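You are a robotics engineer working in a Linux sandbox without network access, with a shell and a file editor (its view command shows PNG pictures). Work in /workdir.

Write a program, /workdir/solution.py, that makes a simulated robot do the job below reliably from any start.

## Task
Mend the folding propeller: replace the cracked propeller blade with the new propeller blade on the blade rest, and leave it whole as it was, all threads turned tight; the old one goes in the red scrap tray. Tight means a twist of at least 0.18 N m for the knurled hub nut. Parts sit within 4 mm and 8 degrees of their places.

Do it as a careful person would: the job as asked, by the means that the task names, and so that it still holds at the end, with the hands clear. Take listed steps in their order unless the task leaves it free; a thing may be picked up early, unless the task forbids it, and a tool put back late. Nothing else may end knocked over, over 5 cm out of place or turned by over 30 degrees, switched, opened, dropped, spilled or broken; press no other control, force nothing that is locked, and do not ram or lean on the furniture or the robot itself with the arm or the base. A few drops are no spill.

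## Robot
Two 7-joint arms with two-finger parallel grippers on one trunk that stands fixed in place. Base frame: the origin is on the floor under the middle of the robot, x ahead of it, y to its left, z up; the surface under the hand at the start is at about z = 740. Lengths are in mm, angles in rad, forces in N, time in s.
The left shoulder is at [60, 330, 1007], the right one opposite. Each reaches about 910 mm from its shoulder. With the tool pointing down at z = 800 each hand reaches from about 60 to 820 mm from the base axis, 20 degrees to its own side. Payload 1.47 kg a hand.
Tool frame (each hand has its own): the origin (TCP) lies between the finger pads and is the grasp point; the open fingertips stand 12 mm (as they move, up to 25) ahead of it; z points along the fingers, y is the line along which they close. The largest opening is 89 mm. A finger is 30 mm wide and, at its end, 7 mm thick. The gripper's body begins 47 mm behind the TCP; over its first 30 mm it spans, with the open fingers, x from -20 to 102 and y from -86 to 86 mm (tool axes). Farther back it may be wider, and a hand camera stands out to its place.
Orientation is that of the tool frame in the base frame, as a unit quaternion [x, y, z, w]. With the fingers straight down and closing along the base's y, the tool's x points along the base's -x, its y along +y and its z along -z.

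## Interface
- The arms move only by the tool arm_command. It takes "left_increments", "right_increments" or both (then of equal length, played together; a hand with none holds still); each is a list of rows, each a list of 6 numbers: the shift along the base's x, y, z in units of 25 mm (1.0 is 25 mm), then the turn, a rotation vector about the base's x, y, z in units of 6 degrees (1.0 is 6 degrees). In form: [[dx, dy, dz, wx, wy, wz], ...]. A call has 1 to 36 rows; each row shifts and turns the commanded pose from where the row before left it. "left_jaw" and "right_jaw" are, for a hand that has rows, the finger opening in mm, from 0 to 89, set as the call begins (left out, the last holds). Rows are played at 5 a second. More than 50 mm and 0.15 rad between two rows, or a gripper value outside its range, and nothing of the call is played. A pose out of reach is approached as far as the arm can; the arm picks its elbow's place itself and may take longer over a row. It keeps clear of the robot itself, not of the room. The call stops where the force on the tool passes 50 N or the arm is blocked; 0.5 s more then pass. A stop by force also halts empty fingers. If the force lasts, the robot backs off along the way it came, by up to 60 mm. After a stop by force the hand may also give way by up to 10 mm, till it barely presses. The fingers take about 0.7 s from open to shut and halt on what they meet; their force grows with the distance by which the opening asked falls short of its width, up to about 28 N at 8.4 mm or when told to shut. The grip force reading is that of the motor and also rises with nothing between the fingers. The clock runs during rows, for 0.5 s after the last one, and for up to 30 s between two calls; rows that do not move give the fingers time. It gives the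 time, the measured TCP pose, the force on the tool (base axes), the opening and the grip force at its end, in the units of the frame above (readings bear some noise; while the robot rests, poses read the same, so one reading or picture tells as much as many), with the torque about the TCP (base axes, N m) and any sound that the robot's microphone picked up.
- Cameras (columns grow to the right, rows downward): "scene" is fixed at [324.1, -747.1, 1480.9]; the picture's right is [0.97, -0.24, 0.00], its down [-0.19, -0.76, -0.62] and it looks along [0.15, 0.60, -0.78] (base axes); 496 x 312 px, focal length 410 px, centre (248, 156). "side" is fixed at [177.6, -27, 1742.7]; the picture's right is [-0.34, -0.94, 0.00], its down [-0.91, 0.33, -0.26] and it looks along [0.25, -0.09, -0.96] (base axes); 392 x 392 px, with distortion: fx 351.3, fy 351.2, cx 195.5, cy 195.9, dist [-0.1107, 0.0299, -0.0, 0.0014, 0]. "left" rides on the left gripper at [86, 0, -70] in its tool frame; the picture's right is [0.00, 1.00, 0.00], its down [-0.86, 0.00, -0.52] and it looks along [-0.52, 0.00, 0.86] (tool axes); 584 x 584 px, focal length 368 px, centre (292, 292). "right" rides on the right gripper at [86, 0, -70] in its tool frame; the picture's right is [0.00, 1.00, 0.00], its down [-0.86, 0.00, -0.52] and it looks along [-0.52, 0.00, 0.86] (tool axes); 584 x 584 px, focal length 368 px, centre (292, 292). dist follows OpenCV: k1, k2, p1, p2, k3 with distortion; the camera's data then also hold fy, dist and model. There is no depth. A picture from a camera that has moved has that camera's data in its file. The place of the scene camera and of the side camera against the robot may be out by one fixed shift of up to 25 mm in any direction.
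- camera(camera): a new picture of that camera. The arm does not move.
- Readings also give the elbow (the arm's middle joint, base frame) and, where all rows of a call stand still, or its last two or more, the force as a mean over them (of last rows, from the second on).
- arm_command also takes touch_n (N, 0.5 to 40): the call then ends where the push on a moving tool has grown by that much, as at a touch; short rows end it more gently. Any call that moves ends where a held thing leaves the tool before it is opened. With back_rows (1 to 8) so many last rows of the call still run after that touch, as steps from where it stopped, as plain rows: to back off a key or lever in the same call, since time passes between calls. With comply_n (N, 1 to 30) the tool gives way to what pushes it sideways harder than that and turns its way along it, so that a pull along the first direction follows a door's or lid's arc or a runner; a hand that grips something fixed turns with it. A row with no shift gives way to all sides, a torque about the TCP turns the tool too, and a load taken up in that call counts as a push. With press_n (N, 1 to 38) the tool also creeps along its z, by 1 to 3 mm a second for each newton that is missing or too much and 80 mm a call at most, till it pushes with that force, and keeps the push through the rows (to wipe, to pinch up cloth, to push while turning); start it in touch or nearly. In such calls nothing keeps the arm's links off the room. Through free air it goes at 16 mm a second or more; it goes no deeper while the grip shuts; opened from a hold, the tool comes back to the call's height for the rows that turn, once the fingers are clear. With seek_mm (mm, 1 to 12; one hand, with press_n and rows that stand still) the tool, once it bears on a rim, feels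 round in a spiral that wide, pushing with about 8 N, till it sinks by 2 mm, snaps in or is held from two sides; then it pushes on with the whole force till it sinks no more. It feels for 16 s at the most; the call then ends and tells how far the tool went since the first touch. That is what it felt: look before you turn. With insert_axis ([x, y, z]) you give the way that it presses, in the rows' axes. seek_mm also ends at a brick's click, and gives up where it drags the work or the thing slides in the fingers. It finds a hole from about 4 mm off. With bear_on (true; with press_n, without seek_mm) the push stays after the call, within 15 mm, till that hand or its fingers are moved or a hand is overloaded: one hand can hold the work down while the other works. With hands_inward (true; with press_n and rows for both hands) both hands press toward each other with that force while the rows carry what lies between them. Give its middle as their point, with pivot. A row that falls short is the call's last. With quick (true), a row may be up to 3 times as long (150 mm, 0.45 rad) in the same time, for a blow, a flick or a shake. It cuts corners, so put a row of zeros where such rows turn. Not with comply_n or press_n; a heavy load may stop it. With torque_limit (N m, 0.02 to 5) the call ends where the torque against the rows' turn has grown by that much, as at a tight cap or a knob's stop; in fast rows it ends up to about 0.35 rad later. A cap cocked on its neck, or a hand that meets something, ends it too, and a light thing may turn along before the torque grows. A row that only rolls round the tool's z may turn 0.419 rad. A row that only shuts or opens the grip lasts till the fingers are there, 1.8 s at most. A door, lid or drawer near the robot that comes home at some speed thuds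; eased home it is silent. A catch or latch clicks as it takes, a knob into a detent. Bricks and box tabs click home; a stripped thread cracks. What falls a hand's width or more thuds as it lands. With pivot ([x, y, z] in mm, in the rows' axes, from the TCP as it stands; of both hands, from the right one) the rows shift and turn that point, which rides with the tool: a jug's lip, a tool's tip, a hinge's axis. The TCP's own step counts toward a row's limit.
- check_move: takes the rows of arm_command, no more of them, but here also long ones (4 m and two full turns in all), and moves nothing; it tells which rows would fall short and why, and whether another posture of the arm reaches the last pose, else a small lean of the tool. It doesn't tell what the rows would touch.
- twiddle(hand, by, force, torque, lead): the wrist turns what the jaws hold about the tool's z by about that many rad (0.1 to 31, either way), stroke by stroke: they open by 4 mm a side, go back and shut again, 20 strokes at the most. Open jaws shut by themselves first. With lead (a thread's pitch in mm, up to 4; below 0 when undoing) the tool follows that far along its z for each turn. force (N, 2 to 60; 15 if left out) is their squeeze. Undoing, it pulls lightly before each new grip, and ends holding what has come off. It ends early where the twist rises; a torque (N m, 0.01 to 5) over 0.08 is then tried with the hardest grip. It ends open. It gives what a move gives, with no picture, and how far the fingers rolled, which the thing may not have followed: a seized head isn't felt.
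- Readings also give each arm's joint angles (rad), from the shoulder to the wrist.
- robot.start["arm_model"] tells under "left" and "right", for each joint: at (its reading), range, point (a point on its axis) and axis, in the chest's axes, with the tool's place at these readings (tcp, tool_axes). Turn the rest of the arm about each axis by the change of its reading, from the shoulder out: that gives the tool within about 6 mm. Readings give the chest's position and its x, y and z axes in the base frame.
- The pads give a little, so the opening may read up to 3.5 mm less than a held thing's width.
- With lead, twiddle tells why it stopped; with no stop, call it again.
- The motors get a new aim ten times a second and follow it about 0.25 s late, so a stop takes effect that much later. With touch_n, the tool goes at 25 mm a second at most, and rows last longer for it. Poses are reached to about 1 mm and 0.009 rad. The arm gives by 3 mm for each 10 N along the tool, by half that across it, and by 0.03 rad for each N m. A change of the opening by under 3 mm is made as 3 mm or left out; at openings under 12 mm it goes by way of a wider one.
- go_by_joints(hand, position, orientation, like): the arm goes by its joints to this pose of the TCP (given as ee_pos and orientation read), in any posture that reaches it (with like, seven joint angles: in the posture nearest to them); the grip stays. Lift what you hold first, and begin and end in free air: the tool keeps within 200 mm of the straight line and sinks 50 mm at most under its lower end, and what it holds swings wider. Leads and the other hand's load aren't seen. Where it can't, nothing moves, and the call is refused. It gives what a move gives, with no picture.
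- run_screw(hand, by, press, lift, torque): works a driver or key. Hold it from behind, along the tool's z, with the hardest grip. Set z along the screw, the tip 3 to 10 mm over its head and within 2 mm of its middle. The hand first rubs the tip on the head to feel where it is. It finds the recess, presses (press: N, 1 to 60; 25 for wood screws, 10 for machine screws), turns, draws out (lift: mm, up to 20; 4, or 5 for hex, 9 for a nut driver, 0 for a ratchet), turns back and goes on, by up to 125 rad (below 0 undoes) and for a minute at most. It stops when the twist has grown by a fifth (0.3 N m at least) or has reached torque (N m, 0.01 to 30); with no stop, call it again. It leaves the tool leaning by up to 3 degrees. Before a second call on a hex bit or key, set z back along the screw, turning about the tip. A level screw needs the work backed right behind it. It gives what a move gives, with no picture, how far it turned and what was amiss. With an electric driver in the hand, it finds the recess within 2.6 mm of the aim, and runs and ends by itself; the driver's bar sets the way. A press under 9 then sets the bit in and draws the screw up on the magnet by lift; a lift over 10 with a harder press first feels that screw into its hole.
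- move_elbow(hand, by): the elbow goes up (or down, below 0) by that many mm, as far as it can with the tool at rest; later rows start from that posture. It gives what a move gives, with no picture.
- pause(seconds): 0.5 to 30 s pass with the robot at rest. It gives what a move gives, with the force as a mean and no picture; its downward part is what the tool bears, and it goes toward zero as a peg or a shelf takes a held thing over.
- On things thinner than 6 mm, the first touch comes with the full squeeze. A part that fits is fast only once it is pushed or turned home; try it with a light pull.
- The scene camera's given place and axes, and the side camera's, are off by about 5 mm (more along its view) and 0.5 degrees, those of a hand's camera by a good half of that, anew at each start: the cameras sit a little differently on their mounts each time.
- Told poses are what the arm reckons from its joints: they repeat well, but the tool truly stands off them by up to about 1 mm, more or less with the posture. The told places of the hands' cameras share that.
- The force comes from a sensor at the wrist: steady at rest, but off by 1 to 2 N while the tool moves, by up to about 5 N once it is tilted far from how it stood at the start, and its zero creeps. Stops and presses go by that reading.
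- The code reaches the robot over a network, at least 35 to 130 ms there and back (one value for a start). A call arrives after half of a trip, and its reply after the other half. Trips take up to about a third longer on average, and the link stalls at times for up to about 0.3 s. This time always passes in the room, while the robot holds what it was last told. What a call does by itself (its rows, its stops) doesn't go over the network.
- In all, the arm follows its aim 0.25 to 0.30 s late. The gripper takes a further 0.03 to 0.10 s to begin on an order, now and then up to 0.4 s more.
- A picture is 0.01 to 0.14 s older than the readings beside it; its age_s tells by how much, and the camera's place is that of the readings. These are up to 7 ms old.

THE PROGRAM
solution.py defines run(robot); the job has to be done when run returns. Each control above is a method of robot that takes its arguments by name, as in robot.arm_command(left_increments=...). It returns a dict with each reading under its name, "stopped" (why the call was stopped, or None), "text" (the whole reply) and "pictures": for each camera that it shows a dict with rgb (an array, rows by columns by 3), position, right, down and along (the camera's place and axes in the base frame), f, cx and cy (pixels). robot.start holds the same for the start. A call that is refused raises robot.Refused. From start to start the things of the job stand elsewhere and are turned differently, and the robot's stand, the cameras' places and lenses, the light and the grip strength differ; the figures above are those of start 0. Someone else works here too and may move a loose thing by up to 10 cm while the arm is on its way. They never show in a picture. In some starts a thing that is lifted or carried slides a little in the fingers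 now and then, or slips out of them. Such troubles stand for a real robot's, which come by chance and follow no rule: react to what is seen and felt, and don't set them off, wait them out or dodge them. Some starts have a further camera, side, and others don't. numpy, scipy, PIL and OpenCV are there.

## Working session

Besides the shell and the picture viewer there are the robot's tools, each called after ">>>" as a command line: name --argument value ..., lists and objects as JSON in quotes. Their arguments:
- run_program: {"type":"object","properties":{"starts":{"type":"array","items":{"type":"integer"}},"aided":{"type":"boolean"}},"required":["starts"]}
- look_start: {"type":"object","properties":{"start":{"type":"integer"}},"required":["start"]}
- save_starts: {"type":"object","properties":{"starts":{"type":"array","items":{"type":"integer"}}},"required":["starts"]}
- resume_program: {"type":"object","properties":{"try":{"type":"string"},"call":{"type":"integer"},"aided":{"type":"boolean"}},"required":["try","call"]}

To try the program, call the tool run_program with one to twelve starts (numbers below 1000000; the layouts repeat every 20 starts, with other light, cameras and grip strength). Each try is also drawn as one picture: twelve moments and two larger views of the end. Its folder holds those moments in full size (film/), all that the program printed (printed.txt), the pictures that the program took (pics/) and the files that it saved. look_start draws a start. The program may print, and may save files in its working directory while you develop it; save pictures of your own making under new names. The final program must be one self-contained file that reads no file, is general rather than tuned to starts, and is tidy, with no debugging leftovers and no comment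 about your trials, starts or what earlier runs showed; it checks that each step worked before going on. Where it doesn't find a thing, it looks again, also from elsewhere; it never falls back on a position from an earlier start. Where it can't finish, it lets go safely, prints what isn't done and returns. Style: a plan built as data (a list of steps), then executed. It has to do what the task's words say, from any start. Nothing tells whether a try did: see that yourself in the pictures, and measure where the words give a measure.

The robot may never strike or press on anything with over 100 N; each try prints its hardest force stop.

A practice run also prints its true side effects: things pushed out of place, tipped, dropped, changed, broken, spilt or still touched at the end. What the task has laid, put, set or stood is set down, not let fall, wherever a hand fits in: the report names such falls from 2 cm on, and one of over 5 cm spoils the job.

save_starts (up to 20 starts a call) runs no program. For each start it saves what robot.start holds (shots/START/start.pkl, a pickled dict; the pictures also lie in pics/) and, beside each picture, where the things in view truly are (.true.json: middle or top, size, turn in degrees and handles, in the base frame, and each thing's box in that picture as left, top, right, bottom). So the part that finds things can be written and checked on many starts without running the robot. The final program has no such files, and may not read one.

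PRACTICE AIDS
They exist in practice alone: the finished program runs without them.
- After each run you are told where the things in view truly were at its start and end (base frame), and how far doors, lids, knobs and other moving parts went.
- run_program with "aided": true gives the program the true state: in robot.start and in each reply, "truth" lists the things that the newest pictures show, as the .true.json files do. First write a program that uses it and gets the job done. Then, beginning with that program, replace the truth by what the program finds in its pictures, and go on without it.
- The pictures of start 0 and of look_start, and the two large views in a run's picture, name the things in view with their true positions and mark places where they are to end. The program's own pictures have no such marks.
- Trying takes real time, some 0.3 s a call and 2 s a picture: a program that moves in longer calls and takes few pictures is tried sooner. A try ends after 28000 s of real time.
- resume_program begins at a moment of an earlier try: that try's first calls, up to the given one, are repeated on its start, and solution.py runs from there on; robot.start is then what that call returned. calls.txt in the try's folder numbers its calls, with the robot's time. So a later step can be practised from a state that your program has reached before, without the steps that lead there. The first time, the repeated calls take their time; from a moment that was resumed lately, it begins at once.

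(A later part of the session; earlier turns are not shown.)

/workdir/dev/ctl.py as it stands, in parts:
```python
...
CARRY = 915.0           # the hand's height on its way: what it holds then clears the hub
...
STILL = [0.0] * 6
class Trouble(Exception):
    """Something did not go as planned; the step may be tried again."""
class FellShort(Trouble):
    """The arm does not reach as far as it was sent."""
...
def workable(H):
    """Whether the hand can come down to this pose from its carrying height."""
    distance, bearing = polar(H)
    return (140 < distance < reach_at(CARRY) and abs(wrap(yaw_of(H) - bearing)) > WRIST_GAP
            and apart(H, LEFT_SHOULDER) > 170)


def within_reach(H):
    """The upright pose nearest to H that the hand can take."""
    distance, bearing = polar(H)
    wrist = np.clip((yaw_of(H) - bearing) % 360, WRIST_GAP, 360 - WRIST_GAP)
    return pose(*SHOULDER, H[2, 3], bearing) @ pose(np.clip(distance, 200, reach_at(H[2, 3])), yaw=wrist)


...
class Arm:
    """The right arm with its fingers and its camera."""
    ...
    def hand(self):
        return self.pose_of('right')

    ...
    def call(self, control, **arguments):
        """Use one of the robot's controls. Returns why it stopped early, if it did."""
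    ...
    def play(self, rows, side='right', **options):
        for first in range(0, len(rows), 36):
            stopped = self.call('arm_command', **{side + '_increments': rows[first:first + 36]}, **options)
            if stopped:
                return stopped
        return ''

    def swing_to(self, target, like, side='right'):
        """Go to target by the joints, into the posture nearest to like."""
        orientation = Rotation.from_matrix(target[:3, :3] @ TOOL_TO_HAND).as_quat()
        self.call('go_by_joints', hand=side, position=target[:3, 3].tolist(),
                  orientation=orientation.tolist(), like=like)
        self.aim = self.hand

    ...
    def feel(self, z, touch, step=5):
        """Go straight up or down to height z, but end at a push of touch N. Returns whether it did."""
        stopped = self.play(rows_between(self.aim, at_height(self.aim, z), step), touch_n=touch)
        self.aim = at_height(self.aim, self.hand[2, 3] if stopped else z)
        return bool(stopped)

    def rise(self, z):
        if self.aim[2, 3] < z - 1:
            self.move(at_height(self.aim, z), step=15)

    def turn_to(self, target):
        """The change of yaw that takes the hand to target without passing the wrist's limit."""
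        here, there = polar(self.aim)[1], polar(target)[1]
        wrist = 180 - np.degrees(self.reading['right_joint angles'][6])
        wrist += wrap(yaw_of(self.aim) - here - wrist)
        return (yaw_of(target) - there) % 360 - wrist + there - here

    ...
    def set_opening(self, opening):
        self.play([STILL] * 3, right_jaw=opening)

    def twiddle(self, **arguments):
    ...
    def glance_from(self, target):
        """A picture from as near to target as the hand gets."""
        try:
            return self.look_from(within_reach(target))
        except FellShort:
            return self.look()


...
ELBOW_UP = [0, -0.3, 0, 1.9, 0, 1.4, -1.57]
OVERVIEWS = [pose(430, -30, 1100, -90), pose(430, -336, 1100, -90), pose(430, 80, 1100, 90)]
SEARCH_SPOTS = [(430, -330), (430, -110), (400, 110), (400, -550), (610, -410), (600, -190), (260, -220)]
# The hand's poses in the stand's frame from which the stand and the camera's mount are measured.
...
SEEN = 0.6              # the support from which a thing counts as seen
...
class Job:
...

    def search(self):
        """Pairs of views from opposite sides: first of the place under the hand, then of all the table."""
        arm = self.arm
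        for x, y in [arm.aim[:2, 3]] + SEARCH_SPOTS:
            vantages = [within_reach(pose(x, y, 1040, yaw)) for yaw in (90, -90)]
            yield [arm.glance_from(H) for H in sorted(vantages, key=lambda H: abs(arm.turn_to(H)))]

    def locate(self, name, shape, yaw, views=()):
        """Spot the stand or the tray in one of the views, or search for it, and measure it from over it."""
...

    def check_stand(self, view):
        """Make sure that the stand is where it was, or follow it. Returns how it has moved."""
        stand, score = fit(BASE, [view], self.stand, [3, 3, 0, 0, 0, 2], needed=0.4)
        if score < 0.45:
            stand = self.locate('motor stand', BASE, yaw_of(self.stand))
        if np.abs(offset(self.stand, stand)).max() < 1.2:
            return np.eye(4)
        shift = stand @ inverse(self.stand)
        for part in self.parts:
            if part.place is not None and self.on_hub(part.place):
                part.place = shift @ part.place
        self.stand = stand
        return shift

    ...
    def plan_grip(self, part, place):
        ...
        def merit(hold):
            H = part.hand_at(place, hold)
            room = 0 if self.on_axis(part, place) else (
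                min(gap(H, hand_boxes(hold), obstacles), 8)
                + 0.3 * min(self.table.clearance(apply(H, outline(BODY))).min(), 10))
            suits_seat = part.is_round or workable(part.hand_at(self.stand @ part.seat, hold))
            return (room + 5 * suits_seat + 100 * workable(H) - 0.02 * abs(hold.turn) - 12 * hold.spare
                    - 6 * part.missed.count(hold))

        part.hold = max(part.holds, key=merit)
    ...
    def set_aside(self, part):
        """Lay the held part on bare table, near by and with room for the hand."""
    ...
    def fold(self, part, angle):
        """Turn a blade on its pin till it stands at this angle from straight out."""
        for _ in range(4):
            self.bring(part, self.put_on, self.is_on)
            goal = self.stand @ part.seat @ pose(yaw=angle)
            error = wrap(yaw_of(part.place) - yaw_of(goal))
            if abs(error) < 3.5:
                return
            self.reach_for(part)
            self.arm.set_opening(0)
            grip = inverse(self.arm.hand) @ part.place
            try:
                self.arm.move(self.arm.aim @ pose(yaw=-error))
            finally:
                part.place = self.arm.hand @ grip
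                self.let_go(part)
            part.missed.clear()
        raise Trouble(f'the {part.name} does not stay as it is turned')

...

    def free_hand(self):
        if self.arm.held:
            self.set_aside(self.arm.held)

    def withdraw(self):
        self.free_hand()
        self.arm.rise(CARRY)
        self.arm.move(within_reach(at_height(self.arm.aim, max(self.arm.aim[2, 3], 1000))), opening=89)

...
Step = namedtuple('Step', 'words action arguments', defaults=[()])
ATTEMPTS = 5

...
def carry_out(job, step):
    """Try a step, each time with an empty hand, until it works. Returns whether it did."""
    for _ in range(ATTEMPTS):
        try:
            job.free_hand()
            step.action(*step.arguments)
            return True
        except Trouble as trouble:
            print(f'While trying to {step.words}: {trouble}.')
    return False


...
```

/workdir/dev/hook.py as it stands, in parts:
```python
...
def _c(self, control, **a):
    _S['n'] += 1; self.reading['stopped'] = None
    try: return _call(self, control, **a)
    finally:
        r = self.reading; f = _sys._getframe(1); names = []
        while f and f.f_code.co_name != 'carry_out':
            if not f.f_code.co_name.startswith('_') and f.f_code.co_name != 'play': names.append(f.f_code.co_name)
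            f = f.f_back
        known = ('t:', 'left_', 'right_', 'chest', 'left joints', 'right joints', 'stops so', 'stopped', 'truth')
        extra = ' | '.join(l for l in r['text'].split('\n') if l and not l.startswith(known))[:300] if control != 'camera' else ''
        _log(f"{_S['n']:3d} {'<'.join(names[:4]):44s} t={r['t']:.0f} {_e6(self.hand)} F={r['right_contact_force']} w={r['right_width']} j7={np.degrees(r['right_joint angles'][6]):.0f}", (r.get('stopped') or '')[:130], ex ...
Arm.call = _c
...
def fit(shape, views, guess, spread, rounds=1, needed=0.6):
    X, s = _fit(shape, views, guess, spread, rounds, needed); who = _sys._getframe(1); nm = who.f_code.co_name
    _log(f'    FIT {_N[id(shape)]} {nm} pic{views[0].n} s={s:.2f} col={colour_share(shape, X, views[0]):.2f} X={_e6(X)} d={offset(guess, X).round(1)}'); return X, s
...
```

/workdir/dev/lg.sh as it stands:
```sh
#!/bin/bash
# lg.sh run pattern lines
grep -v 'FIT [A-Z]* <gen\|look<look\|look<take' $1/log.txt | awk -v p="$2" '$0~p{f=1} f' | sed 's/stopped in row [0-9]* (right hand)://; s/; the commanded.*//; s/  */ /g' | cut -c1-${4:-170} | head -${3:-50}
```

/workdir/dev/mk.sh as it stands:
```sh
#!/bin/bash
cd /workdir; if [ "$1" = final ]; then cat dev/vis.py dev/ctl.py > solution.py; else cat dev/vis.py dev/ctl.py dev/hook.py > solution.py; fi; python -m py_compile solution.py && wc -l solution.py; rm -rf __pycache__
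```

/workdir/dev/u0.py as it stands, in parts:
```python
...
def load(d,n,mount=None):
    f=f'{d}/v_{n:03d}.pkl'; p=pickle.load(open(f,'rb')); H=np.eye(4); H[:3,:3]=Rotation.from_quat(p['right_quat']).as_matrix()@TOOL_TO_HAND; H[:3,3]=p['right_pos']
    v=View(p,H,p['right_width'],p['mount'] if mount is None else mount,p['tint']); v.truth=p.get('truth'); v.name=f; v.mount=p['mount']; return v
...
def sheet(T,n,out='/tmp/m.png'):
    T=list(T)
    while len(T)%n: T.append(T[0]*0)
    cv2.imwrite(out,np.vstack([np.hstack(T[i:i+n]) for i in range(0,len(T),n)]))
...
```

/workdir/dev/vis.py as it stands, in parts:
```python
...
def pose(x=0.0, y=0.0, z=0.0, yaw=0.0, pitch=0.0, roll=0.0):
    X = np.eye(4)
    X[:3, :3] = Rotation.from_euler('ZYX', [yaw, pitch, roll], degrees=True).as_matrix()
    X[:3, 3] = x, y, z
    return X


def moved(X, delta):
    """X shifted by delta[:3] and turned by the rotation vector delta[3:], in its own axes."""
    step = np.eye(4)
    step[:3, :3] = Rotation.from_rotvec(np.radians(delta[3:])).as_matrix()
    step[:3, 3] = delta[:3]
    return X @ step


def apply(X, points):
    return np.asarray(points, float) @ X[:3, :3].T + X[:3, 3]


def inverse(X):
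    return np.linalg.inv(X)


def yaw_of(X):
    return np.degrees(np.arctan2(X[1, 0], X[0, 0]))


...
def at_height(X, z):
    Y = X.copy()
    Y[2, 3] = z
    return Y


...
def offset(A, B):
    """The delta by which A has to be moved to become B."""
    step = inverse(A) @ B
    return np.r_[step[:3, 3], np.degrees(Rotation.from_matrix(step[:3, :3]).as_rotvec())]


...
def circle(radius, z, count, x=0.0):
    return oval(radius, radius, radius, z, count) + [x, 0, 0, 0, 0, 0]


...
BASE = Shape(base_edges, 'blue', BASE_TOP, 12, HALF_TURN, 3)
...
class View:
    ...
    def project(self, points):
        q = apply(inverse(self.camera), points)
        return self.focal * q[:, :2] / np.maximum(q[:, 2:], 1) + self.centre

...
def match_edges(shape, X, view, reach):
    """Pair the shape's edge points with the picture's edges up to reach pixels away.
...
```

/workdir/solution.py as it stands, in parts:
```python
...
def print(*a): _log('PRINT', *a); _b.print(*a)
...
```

```bash
cd /workdir && for r in 117 119; do grep -v '<gen' runs/024_start$r/log.txt | awk '/== set the new blade/,/== put the blade clamp/' | grep 'FIT BLADE' | cut -c1-140; done; dev/lg.sh runs/024_start115 'DROP blade clamp' 300 150 | grep 'FIT [CB][LL]\|PRINT\|GRIP\|feel<reach\|set_opening<take\|feel<lay\|DROP\|==' | head -75
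```

```text
    FIT BLADE look_closely pic49 s=0.85 col=0.97 X=[ 494.5   26.6  798.9    0.9    3.6 -109.3] d=[ 0.   0.4 -0.1  0.9  3.6 -0. ]
    FIT BLADE look_closely pic50 s=0.75 col=0.98 X=[494.1  26.8 799.3   0.3   3.4 -90. ] d=[-0.  -0.   0.8  0.3  3.4 -0. ]
    FIT BLADE look_closely pic51 s=0.80 col=0.92 X=[494.3  80.6 798.1   0.4   3.4  90. ] d=[-0.2 -0.2  0.1  0.4  3.4 -0. ]
    FIT BLADE look_closely pic45 s=0.71 col=1.00 X=[ 543.9 -163.4  798.2    0.9    3.5  -84.1] d=[-0.2 -0.1  0.3  0.9  3.5 -0. ]
    FIT BLADE look_closely pic46 s=0.82 col=0.57 X=[ 538.6 -110.   797.8   -0.4    3.3   95.4] d=[-0.2  0.3 -0.2 -0.4  3.3 -0.2]
DROP blade clamp [ 481.1 -106.3 914.1 -0.2 0.1 -83.5]
PRINT While trying to lift off the blade clamp: the blade clamp slipped out of the fingers.
 FIT CLAMP look_closely pic26 s=0.77 col=0.76 X=[ 435.9 -113.8 749.1 17.7 6. -99.2] d=[ 0.2 0.5 0.1 0.3 -0.2 -0.1]
116 feel<reach_for<take<bring t=426 [ 433.8 -113.7 803.6 -0.3 -0. 80.7] F=[-1.8, -1.0, 3.3] w=59.5 j7=120 the force on the tool changed by as much as 
PRINT While trying to lift off the blade clamp: the fingers met something over the blade clamp.
 FIT CLAMP look_closely pic29 s=0.78 col=0.78 X=[ 436. -113.4 748.8 17.6 6. -99.2] d=[-0.3 0.6 0.3 0.1 0.5 -0.3]
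126 feel<reach_for<take<bring t=456 [ 434. -114.2 803.9 0.2 0. 80.6] F=[-0.6, -0.2, 0.3] w=59.5 j7=118 the force on the tool changed by as much as was
PRINT While trying to lift off the blade clamp: the fingers met something over the blade clamp.
 FIT CLAMP look_closely pic32 s=0.83 col=1.00 X=[ 435.2 -114. 749.2 18.1 5.5 -98.5] d=[ 0.7 -0.3 0.2 0.4 -0.1 0.7]
136 feel<reach_for<take<bring t=484 [ 434.1 -114.4 769.3 -0.2 0.1 -8.6] F=[0.4, 0.1, 0.0] w=88.8 j7=-95 
137 set_opening<take<bring t=486 [ 434.5 -112.7 771.8 0.4 -0.1 -8.4] F=[0.1, 2.0, 5.9] w=72.5 j7=-95 
145 feel<lay<set_aside<bring t=513 [ 460.5 -395.6 769.2 0.2 -0.1 6.7] F=[0.1, 0.2, -0.5] w=72.0 j7=149 the force on the tool changed by as much as was
 FIT CLAMP look_closely pic33 s=0.80 col=0.82 X=[ 457.3 -395.9 739.5 -0.4 1. -83.2] d=[ 0. -4.3 -0.5 -0.4 1. -0. ]
== done True cpu 18.2
== make room over the scrap tray
== done True cpu 0.1
== put the cracked blade in the scrap tray
 FIT BLADE look_closely pic34 s=0.69 col=0.90 X=[ 509.9 -134.2 798.6 1.2 3.5 -84.2] d=[-0.1 -0.1 0.6 1.3 3.5 -0.8]
156 feel<reach_for<take<bring t=541 [ 510.1 -134.4 825.9 0.1 -0.2 -84.2] F=[0.1, 0.4, 0.5] w=38.9 j7=-39 
157 set_opening<take<bring t=543 [ 509.8 -134.2 825.7 0.1 -0.2 -84.2] F=[-0.6, 0.3, 0.3] w=22.1 j7=-39 
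 FIT BLADE measure_grip pic35 s=0.80 col=0.79 X=[ 510. -134.1 889.5 0.2 3.1 -84.5] d=[ 0.8 0.6 -0.2 0.4 -0.7 -0.1]
 GRIP cracked blade [ 0.5 0.6 -27.6 0.4 3.1 -0.1]
DROP cracked blade [421.1 12. 916.1 0.1 0.2 -80.7]
PRINT While trying to put the cracked blade in the scrap tray: the cracked blade slipped out of the fingers.
 FIT BLADE look_closely pic38 s=0.80 col=0.92 X=[423.6 25.3 741.5 -5.3 2.3 -89.2] d=[-0.1 -0.2 0.5 0.9 0.1 0. ]
172 feel<reach_for<take<bring t=584 [423.6 25. 767.7 -0. -0.2 -89.4] F=[0.1, 0.5, 0.4] w=38.4 j7=-14 
173 set_opening<take<bring t=586 [423.6 24.9 767.8 -0. -0.2 -89.4] F=[0.0, 0.4, 0.4] w=22.3 j7=-14 
 FIT BLADE measure_grip pic39 s=0.84 col=0.72 X=[423. 24.5 888.6 -3.1 1.8 -89.1] d=[ 0.5 -0.2 -0.9 -3.1 -0.5 0. ]
 GRIP cracked blade [ 0.1 -0.2 -27.1 -3.1 1.9 0.2]
 FIT BLADE measure_grip pic40 s=0.86 col=0.36 X=[262.9 274.5 888.5 -2.8 2. -74.5] d=[ 0.1 0. 0.4 0.1 -0. 0. ]
 GRIP cracked blade [ 0.2 -0.1 -26.7 -3. 1.9 0.2]
181 feel<lay<scrap<bring t=605 [263.1 277.9 771.5 0.3 -0. -74.7] F=[-0.2, 0.6, 0.5] w=22.3 j7=-9 the force on the tool changed by as much as was asked
 FIT BLADE look_closely pic41 s=0.94 col=0.80 X=[262.4 279.4 747.3 -5.7 2.7 -74.4] d=[-1.8 -0.3 3.3 -5.7 2.7 0.2]
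== done True cpu 11.2
== put the new blade on its pin
 FIT BLADE look_closely pic42 s=0.91 col=1.00 X=[ 255.3 -250. 750.3 -2.7 1.6 -74.5] d=[ 0.1 0.1 0.3 0. 0. -0. ]
191 feel<reach_for<take<bring t=625 [ 255.5 -250.3 776. -0.1 -0.2 -74.5] F=[0.1, 0.3, 0.4] w=39.1 j7=-68 
192 set_opening<take<bring t=627 [ 255.4 -250.3 776. -0.1 -0.2 -74.5] F=[0.2, 0.3, 0.5] w=22.1 j7=-68 
DROP new blade [ 255.5 -250.3 872.7 -0.1 -0.2 -74.3]
PRINT While trying to put the new blade on its pin: the new blade slipped out of the fingers.
 FIT BLADE look_closely pic45 s=0.89 col=1.00 X=[ 267.4 -236. 750.1 -5.4 2.4 -89.5] d=[ 0.1 -0.4 -0.1 -1.9 0.1 0.1]
206 feel<reach_for<take<bring t=664 [ 269.3 -236.8 810.3 0. 0. -89.6] F=[0.3, 0.4, 0.0] w=38.9 j7=-11 right hand out of reach, approached as far as th
207 set_opening<take<bring t=665 [ 269.3 -236.8 810.4 0.1 0.1 -89.6] F=[0.3, 0.2, 0.3] w=0.0 j7=-11 
PRINT While trying to put the new blade on its pin: the fingers did not close on the new blade.
 FIT BLADE look_closely pic48 s=0.90 col=0.82 X=[ 267.9 -236.8 750.1 -5.3 2.6 -89.6] d=[ 0.9 0.3 0.4 -1.7 0.2 -0.1]
218 feel<reach_for<take<bring t=701 [ 268.7 -237.1 776.3 0. 0.2 90.4] F=[0.1, 0.0, 0.2] w=39.1 j7=133 
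219 set_opening<take<bring t=703 [ 268.6 -237.2 776.4 0. 0.2 90.4] F=[-0.1, 0.1, 0.6] w=21.6 j7=133 
 FIT BLADE measure_grip pic49 s=0.89 col=0.75 X=[ 269.2 -238.1 888.1 -0.3 5.1 -79.1] d=[ 1.4 0.4 -1.3 -1. 2.3 10.5]
 GRIP new blade [ -1. -0.4 -27.5 -0.3 5.1 -169.5]
 FIT BLADE measure_grip pic50 s=0.88 col=0.73 X=[ 510.2 -133.9 865.5 -0.1 -0.3 -83.5] d=[-0.3 -0.2 -0.4 -0.3 -0.3 -0.1]
 GRIP new blade [ -0.6 -0.2 -27.9 -0.6 4.8 -169.6]
 FIT BLADE measure_grip pic51 s=0.88 col=0.70 X=[ 510.1 -132. 865.5 0. 0.1 -83.4] d=[-0.2 0.2 -0. -0.1 -0. 0.1]
 GRIP new blade [ -0.4 -0.3 -27.9 -0.7 4.7 -169.6]
 FIT BLADE measure_grip pic52 s=0.89 col=0.70 X=[ 509.8 -128.7 864.9 0.1 -0.2 -83.4] d=[0.1 0.3 0.1 0.2 0. 0. ]
 GRIP new blade [ -0.4 -0.6 -27.8 -0.4 4.8 -169.5]
 FIT BLADE measure_grip pic53 s=0.88 col=0.72 X=[ 509.6 -126.5 865.3 -0.1 -0.4 -83.3] d=[ 0.2 -0. 0.2 -0.2 -0.1 0.1]
 GRIP new blade [ -0.6 -0.6 -27.6 -0.6 4.7 -169.4]
 FIT BLADE measure_grip pic54 s=0.89 col=0.73 X=[ 508.8 -124.1 865.8 0.1 0. -83.2] d=[-0.2 -0.4 0. 0. -0.2 0.1]
 GRIP new blade [ -0.5 -0.1 -27.6 -0.6 4.5 -169.3]
 FIT BLADE measure_grip pic55 s=0.88 col=0.69 X=[ 508.8 -119.3 865.9 0.6 3. -82.1] d=[-0.7 0.3 -0.1 0.4 2.9 1.2]
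 GRIP new blade [ 0.2 -0.3 -27.6 -0. 7.4 -168.2]
 FIT BLADE measure_grip pic56 s=0.80 col=0.77 X=[ 507.5 -113.2 866.7 6.2 16.2 -72.1] d=[-1.9 0.1 1. 4.6 17. 10.1]
 GRIP new blade [ 1.9 -0. -26.4 7.8 23.7 -156.6]
PRINT While trying to put the new blade on its pin: the new blade has slid in the fingers.
266 feel<lay<set_aside<free_hand t=781 [495.8 169.4 823.6 0. 0.2 -83.2] F=[-0.1, 0.3, 0.5] w=20.4 j7=-60 the force on the tool changed by as much as w
 FIT BLADE look_closely pic57 s=0.62 col=0.85 X=[511.9 171.4 743. -1.9 1.8 123.8] d=[ -4.7 -15.7 3. -1.9 1.7 3.6]
 FIT BLADE look_closely pic58 s=0.79 col=0.97 X=[511.3 173.2 744.8 -4.7 -1.1 131.5] d=[ 1.8 -0.5 1.8 -2.8 -3.3 7.5]
 FIT BLADE look_closely pic59 s=0.79 col=1.00 X=[512.7 171.7 742.1 -5.5 2. 131.3] d=[-2.1 0.1 -2.7 -0.8 3. 0. ]
282 feel<reach_for<take<bring t=817 [512.3 172.4 768.8 0.1 0. 131.3] F=[-0.1, 0.1, 0.2] w=38.9 j7=75 
283 set_opening<take<bring t=819 [512.3 172.4 768.9 0.1 0. 131.3] F=[-0.1, 0.0, 0.3] w=22.3 j7=75 
 FIT BLADE measure_grip pic60 s=0.88 col=0.96 X=[512.3 171.9 887.2 -1.5 1.6 131.7] d=[ 1.3 0.2 -1.7 -1.6 -0.4 0.5]
 GRIP new blade [ 0.4 0.2 -28.5 -1.6 1.5 0.5]
 FIT BLADE measure_grip pic61 s=0.82 col=0.88 X=[ 506.9 -107.6 865.3 0. 0.2 -83.3] d=[ 0.7 -0.2 0.6 0.3 0.3 0. ]
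 GRIP new blade [ 1.2 0. -28. -1.3 1.8 0.5]
 FIT BLADE measure_grip pic62 s=0.79 col=0.93 X=[ 506.9 -108.7 865.5 0.3 -3.8 -83.7] d=[ 0.3 -0.1 0.6 0.3 -4. -0.4]
```

```bash
cd /workdir && grep 'check_stand pic[56]' runs/024_start115/log.txt | cut -c1-140; grep -h 'check_stand' runs/020_*/log.txt runs/024_*/log.txt | sed 's/.*s=\([0-9.]*\) .*d=\[\(.*\)\]/\1 \2/' | awk '{m=0; for(i=2;i<=7;i++){a=$i<0?-$i:$i; if(a>m)m=a}; if(m>0.9||$1<0.55) print}' | tr '\n' ';' | sed 's/  */ /g' | cut -c1-2500; grep -h 'check_stand' runs/020_*/log.txt runs/024_*/log.txt | wc -l; python - <<'EOF'
exec(open('dev/u0.py').read().split("if __name__")[0])
d='runs/024_start115'
T=[]
for k,y in ((50,-107),(51,-107),(54,-107),(54,-97)):
    v=load(d,k); im=v.rgb[...,::-1].astype(np.uint8).copy(); X=pose(506.6,y,740,-83.4)
    m=match_edges(BASE,X,v,2); uv=v.project(apply(X,m[0][:,:3]))
    for p,dd,w in zip(uv,m[3],m[4]): cv2.circle(im,tuple(int(round(a)) for a in p),2,(0,255,0) if w>.3 and abs(dd)<1 else (255,0,255),-1)
    T.append(cv2.resize(im,(480,480)))
sheet(T,4)
EOF
```

```text
    FIT BASE check_stand pic50 s=0.59 col=0.33 X=[ 506.8 -105.5  740.     0.     0.   -83.3] d=[-2.   0.   0.   0.   0.   0.2]
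    FIT BASE check_stand pic51 s=0.63 col=0.34 X=[ 506.3 -101.6  740.     0.     0.   -83.3] d=[-4.  0.  0.  0.  0.  0.]
    FIT BASE check_stand pic52 s=0.59 col=0.33 X=[ 506.3 -100.   740.     0.     0.   -83.3] d=[-1.6  0.1  0.   0.   0.  -0. ]
    FIT BASE check_stand pic53 s=0.60 col=0.33 X=[506.1 -97.4 740.    0.    0.  -83.2] d=[-2.5  0.1  0.   0.   0.   0.1]
    FIT BASE check_stand pic54 s=0.57 col=0.34 X=[505.2 -92.9 740.    0.    0.  -83.2] d=[-4.6 -0.3  0.   0.   0.   0. ]
    FIT BASE check_stand pic55 s=0.57 col=0.36 X=[504.8 -88.5 740.    0.    0.  -83.3] d=[-4.4  0.1  0.   0.   0.  -0. ]
    FIT BASE check_stand pic56 s=0.46 col=0.35 X=[503.8 -79.7 740.    0.    0.  -83.4] d=[-8.9  0.   0.   0.   0.  -0.1]
    FIT BASE check_stand pic61 s=0.46 col=0.47 X=[504.  -80.9 740.    0.    0.  -83.4] d=[ 1.3  0.1  0.   0.   0.  -0.1]
    FIT BASE check_stand pic62 s=0.46 col=0.48 X=[504.2 -82.9 740.    0.    0.  -83.4] d=[1.9 0.  0.  0.  0.  0. ]
    FIT BASE check_stand pic63 s=0.48 col=0.47 X=[504.8 -84.6 740.    0.    0.  -83.4] d=[1.8 0.4 0.  0.  0.  0. ]
    FIT BASE check_stand pic64 s=0.52 col=0.48 X=[505.5 -90.9 740.    0.    0.  -83.4] d=[ 6.3 -0.1  0.   0.   0.  -0. ]
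    FIT BASE check_stand pic65 s=0.56 col=0.54 X=[505.9 -95.7 740.    0.    0.  -83.4] d=[ 4.9 -0.1  0.   0.   0.   0. ]
    FIT BASE check_stand pic68 s=0.63 col=0.56 X=[ 506.3 -104.2  740.     0.     0.   -83.5] d=[ 8.5 -0.5  0.   0.   0.  -0. ]
    FIT BASE check_stand pic69 s=0.86 col=0.57 X=[ 506.9 -107.5  740.     0.     0.   -83.5] d=[3.3 0.2 0.  0.  0.  0. ]
0.75 2.3 0.1 0. 0. 0. 0. ;0.79 -1.7 -0.1 0. 0. 0. -0. ;0.74 1.8 0. 0. 0. 0. 0. ;0.79 -1.8 0.1 0. 0. 0. -0. ;0.76 1.9 0. 0. 0. 0. 0. ;0.80 -1.8 -0.1 0. 0. 0. -0. ;0.76 2. 0.1 0. 0. 0. 0. ;0.79 -1.7 -0.3 0. 0. 0. -0.1;0.59 -2. 0. 0. 0. 0. 0.2;0.63 -4. 0. 0. 0. 0. 0.;0.59 -1.6 0.1 0. 0. 0. -0. ;0.60 -2.5 0.1 0. 0. 0. 0.1;0.57 -4.6 -0.3 0. 0. 0. 0. ;0.57 -4.4 0.1 0. 0. 0. -0. ;0.46 -8.9 0. 0. 0. 0. -0.1;0.46 1.3 0.1 0. 0. 0. -0.1;0.46 1.9 0. 0. 0. 0. 0. ;0.48 1.8 0.4 0. 0. 0. 0. ;0.52 6.3 -0.1 0. 0. 0. -0. ;0.56 4.9 -0.1 0. 0. 0. 0. ;0.63 8.5 -0.5 0. 0. 0. -0. ;0.86 3.3 0.2 0. 0. 0. 0. ;0.51 -6.4 0.3 0. 0. 0. 0. ;0.51 6. -0.1 0. 0. 0. 0.1;
301
```

View /tmp/m.png

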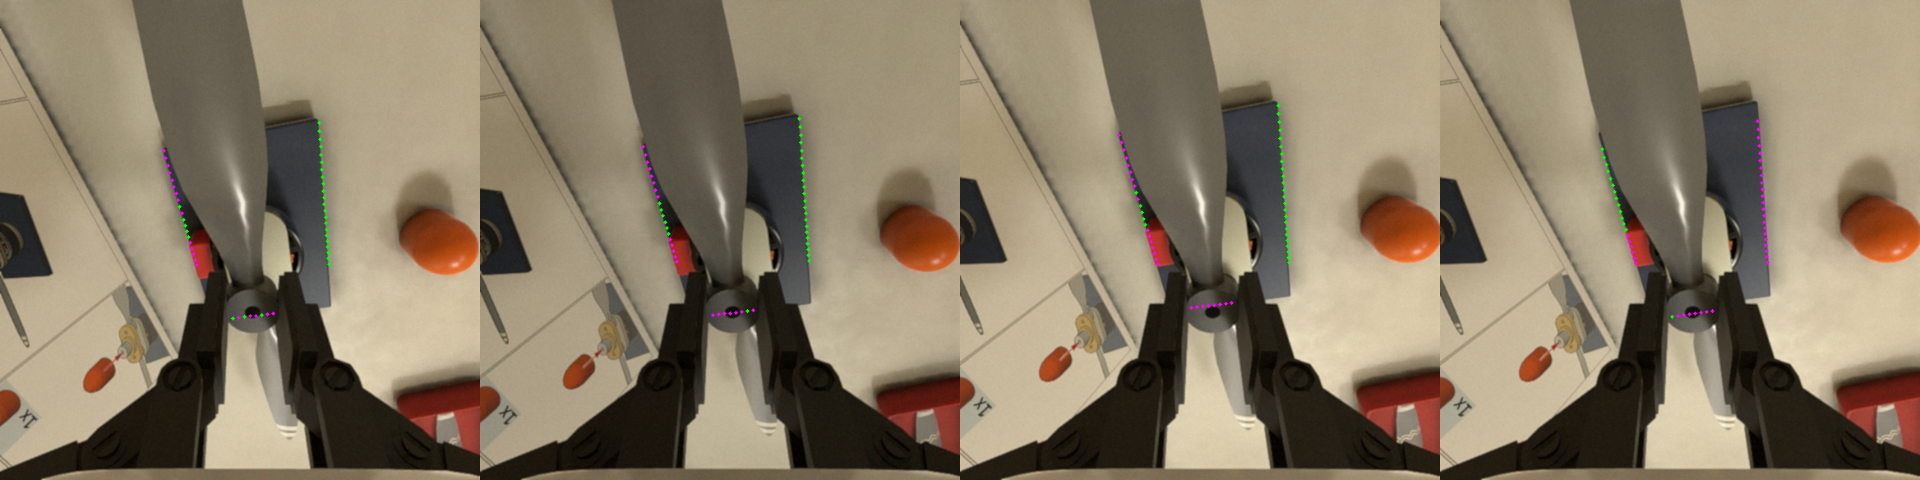

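```bash
cd /workdir && cat dev/vis.py dev/ctl.py > solution.py && cat >> solution.py <<'EOF'

def run(robot):
    arm = Arm(robot)
    def st(tag): r = arm.reading; print(tag, r['right_ee_pos'], r['right_elbow'], np.round(r['right_joint angles'], 2), [l[:160] for l in r['text'].split('\n') if 'reach' in l or 'elbow' in l and 'right_' not in l and 'left_' not in l])
    st('start')
    arm.feel(770, 8); st('down')
    arm.aim = arm.hand
    arm.call('move_elbow', hand='right', by=300); st('elbow')
    arm.feel(770, 8); st('down')
    arm.aim = arm.hand
    arm.rise(915); st('up')
    arm.feel(770, 8); st('down')
EOF
```

```text
(no output)
```

>>> resume_program --try "runs/024_start113" --call 179

```text
start 113: the program ran to its end; ended at 596 s after 5 calls; force stops 1, the hardest at 50 N; side effects: fp blade a is still touched; picture: runs/025_start113/film.png
truly, at the start (base frame, mm): motor stand middle [425.0, -21.0, 795.0], turned -92.0 degrees; propeller blade middle [244.0, -334.0, 750.0], turned -121.0 degrees; propeller blade middle [428.0, 86.0, 804.0], turned 88.0 degrees; blade clamp middle [425.0, -21.0, 817.0], turned -92.0 degrees; spinner cap middle [425.0, -21.0, 842.0], turned -92.0 degrees; cracked propeller blade middle [422.0, -127.0, 804.0], turned -92.0 degrees; red scrap tray top [284.0, 134.0, 744.0], turned -87.0 degrees; red scrap tray middle [284.0, 134.0, 755.0], turned -87.0 degrees; leaflet middle [739.0, -193.0, 873.0], turned -85.0 degrees; blade rest middle [268.0, -425.0, 751.0], turned -95.0 degrees; chequered cloth middle [738.0, 169.0, 768.0], its own corners [[625.0, 227.0, 747.0], [640.0, 149.0, 743.0], [801.0, 46.0, 749.0], [891.0, 163.0, 756.0]], 20% lying open; top plate middle [532.0, 495.0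, 764.0], turned -90.0 degrees
truly, at the end (base frame, mm): motor stand middle [425.0, -21.0, 795.0], turned -92.0 degrees; propeller blade middle [212.0, -315.0, 744.0], turned -153.0 degrees; propeller blade middle [428.0, 85.0, 800.0], turned 89.0 degrees; blade clamp middle [398.0, -467.0, 747.0], turned -122.0 degrees; knurled hub nut middle [305.0, -143.0, 747.0], turned -3.0 degrees; spinner cap middle [510.0, -312.0, 763.0], turned 160.0 degrees; cracked propeller blade middle [285.0, 122.0, 748.0], turned -87.0 degrees; red scrap tray top [284.0, 134.0, 744.0], turned -87.0 degrees; blade rest middle [268.0, -425.0, 751.0], turned -95.0 degrees; red scrap tray middle [284.0, 134.0, 755.0], turned -87.0 degrees
start [282.0, -280.8, 825.1] [41.2, -626.9, 1017.0] [-1.8   1.59  1.9   2.93 -1.26  1.66  0.68] []
down [282.2, -280.4, 811.3] [68.0, -613.1, 915.9] [-1.72  1.93  1.8   2.93 -1.43  1.96  0.73] ["right hand out of reach, approached as far as the arm can: row 4 (row 4: the arm would meet the robot's body; short by 5.0 mm and 0.0 rad)"]
elbow [282.4, -280.5, 811.3] [68.0, -613.1, 915.9] [-1.72  1.93  1.8   2.93 -1.43  1.96  0.73] ['right hand out of reach, approached as far as the arm can: row 1']
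down [282.4, -280.5, 811.3] [68.0, -613.1, 915.9] [-1.72  1.93  1.8   2.93 -1.43  1.96  0.73] ["right hand out of reach, approached as far as the arm can: row 1 (row 1: the arm would meet the robot's body; short by 5.0 mm and 0.0 rad)"]
up [282.6, -280.3, 914.7] [89.0, -625.8, 1019.0] [-1.61  1.64  2.24  2.77 -0.96  1.87  0.76] []
down [282.0, -280.5, 770.1] [15.0, -399.8, 1293.1] [-2.51  0.41  2.54  3.08 -0.53  0.46  0.1 ] []
```

```bash
cd /workdir && python - <<'EOF'
s=open('dev/ctl.py').read()
def rep(a,b,n=1):
    global s
    assert s.count(a)==n,(a,s.count(a)); s=s.replace(a,b)
rep('''        self.aim = at_height(self.aim, self.hand[2, 3] if stopped else z)
        return bool(stopped)
''','''        if not stopped and abs(self.hand[2, 3] - z) > touch / 2 + 4:
            self.aim = self.hand
            raise FellShort('the hand fell short')
        self.aim = at_height(self.aim, self.hand[2, 3] if stopped else z)
        return bool(stopped)
''')
rep('''        self.play([STILL] * 3, right_jaw=opening)
''','''        if self.play([STILL] * 3, right_jaw=opening):
            self.aim = self.hand
''')
rep('''    def search(self):
        """Pairs of views from opposite sides: first of the place under the hand, then of all the table."""
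        arm = self.arm
        for x, y in [arm.aim[:2, 3]] + SEARCH_SPOTS:
            vantages = [within_reach(pose(x, y, 1040, yaw)) for yaw in (90, -90)]
            yield [arm.glance_from(H) for H in sorted(vantages, key=lambda H: abs(arm.turn_to(H)))]
''','''    def look_both_ways(self, x, y):
        """Two views of a place from opposite sides."""
        vantages = [within_reach(pose(max(x, 330), y, 1040, yaw)) for yaw in (90, -90)]
        return [self.arm.glance_from(H) for H in sorted(vantages, key=lambda H: abs(self.arm.turn_to(H)))]

    def search(self):
        """Pairs of views: first of the place under the hand, then of all the table."""
        return (self.look_both_ways(*spot) for spot in [self.arm.aim[:2, 3]] + SEARCH_SPOTS)
''')
rep(", (600, -190), (260, -220)]",", (600, -190)]")
a=s.index("    def check_stand(self, view):"); b=s.index("        shift = stand @ inverse(self.stand)")
s=s[:a]+'''    def remeasure_stand(self):
        """The stand's place, seen from beside it so that nothing in the fingers can hide it."""
        stand = self.stand
        for _ in range(3):
            x, y = stand[:2, 3]
            views = self.look_both_ways(x + np.copysign(110, 450 - x), y)
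            stand, score = fit(BASE, views, stand, [4, 4, 0, 0, 0, 3], 2)
            if score > SEEN:
                return stand
            stand = self.locate('motor stand', BASE, yaw_of(self.stand), views)
        raise Trouble('the motor stand is not to be made out')

    def check_stand(self, view):
        """Make sure that the stand is where it was, or follow it. Returns how it has moved."""
        stand, score = fit(BASE, [view], self.stand, [3, 3, 0, 0, 0, 2], needed=0.4)
        if score < 0.45 or np.abs(offset(self.stand, stand)).max() > 1.5:
            stand = self.remeasure_stand()
        if np.abs(offset(self.stand, stand)).max() <= 1.5:
            return np.eye(4)
'''+s[b:]
rep('''            return (room + 5 * suits_seat + 100 * workable(H) - 0.02 * abs(hold.turn) - 12 * hold.spare
                    - 6 * part.missed.count(hold))
''','''            misses = sum(other.along == hold.along and (other.turn - hold.turn) % 180 == 0 for other in part.missed)
            return (room + 5 * suits_seat + 100 * workable(H) - 0.02 * abs(hold.turn) - 12 * hold.spare
                    - 9 * misses - 5 * part.missed.count(hold))
''')
rep("            if abs(error) < 3.5:","            if abs(error) < 2:")
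rep('''    def free_hand(self):
        if self.arm.held:
            self.set_aside(self.arm.held)

    def withdraw(self):
        self.free_hand()
        self.arm.rise(CARRY)
''','''    def recover(self):
        """Empty the hand, and bring the elbow up again if it has wandered off and cramps the arm."""
        if self.arm.held:
            self.set_aside(self.arm.held)
        if abs(self.arm.reading['right_joint angles'][2]) > 1:
            self.withdraw()
            self.arm.swing_to(OVERVIEWS[1], ELBOW_UP)

    def withdraw(self):
        if self.arm.held:
            self.set_aside(self.arm.held)
        self.arm.rise(CARRY)
''')
rep('''    for _ in range(ATTEMPTS):
        try:
            job.free_hand()
''','''    for attempt in range(ATTEMPTS):
        try:
            if attempt:
                job.recover()
''')
rep("ATTEMPTS = 5","ATTEMPTS = 8")
open('dev/ctl.py','w').write(s)
h=open('dev/hook.py').read().replace("j7={np.degrees(r['right_joint angles'][6]):.0f}","j3={r['right_joint angles'][2]:.1f} j7={np.degrees(r['right_joint angles'][6]):.0f}")
open('dev/hook.py','w').write(h)
EOF
dev/mk.sh
```

```text
1321 solution.py
```

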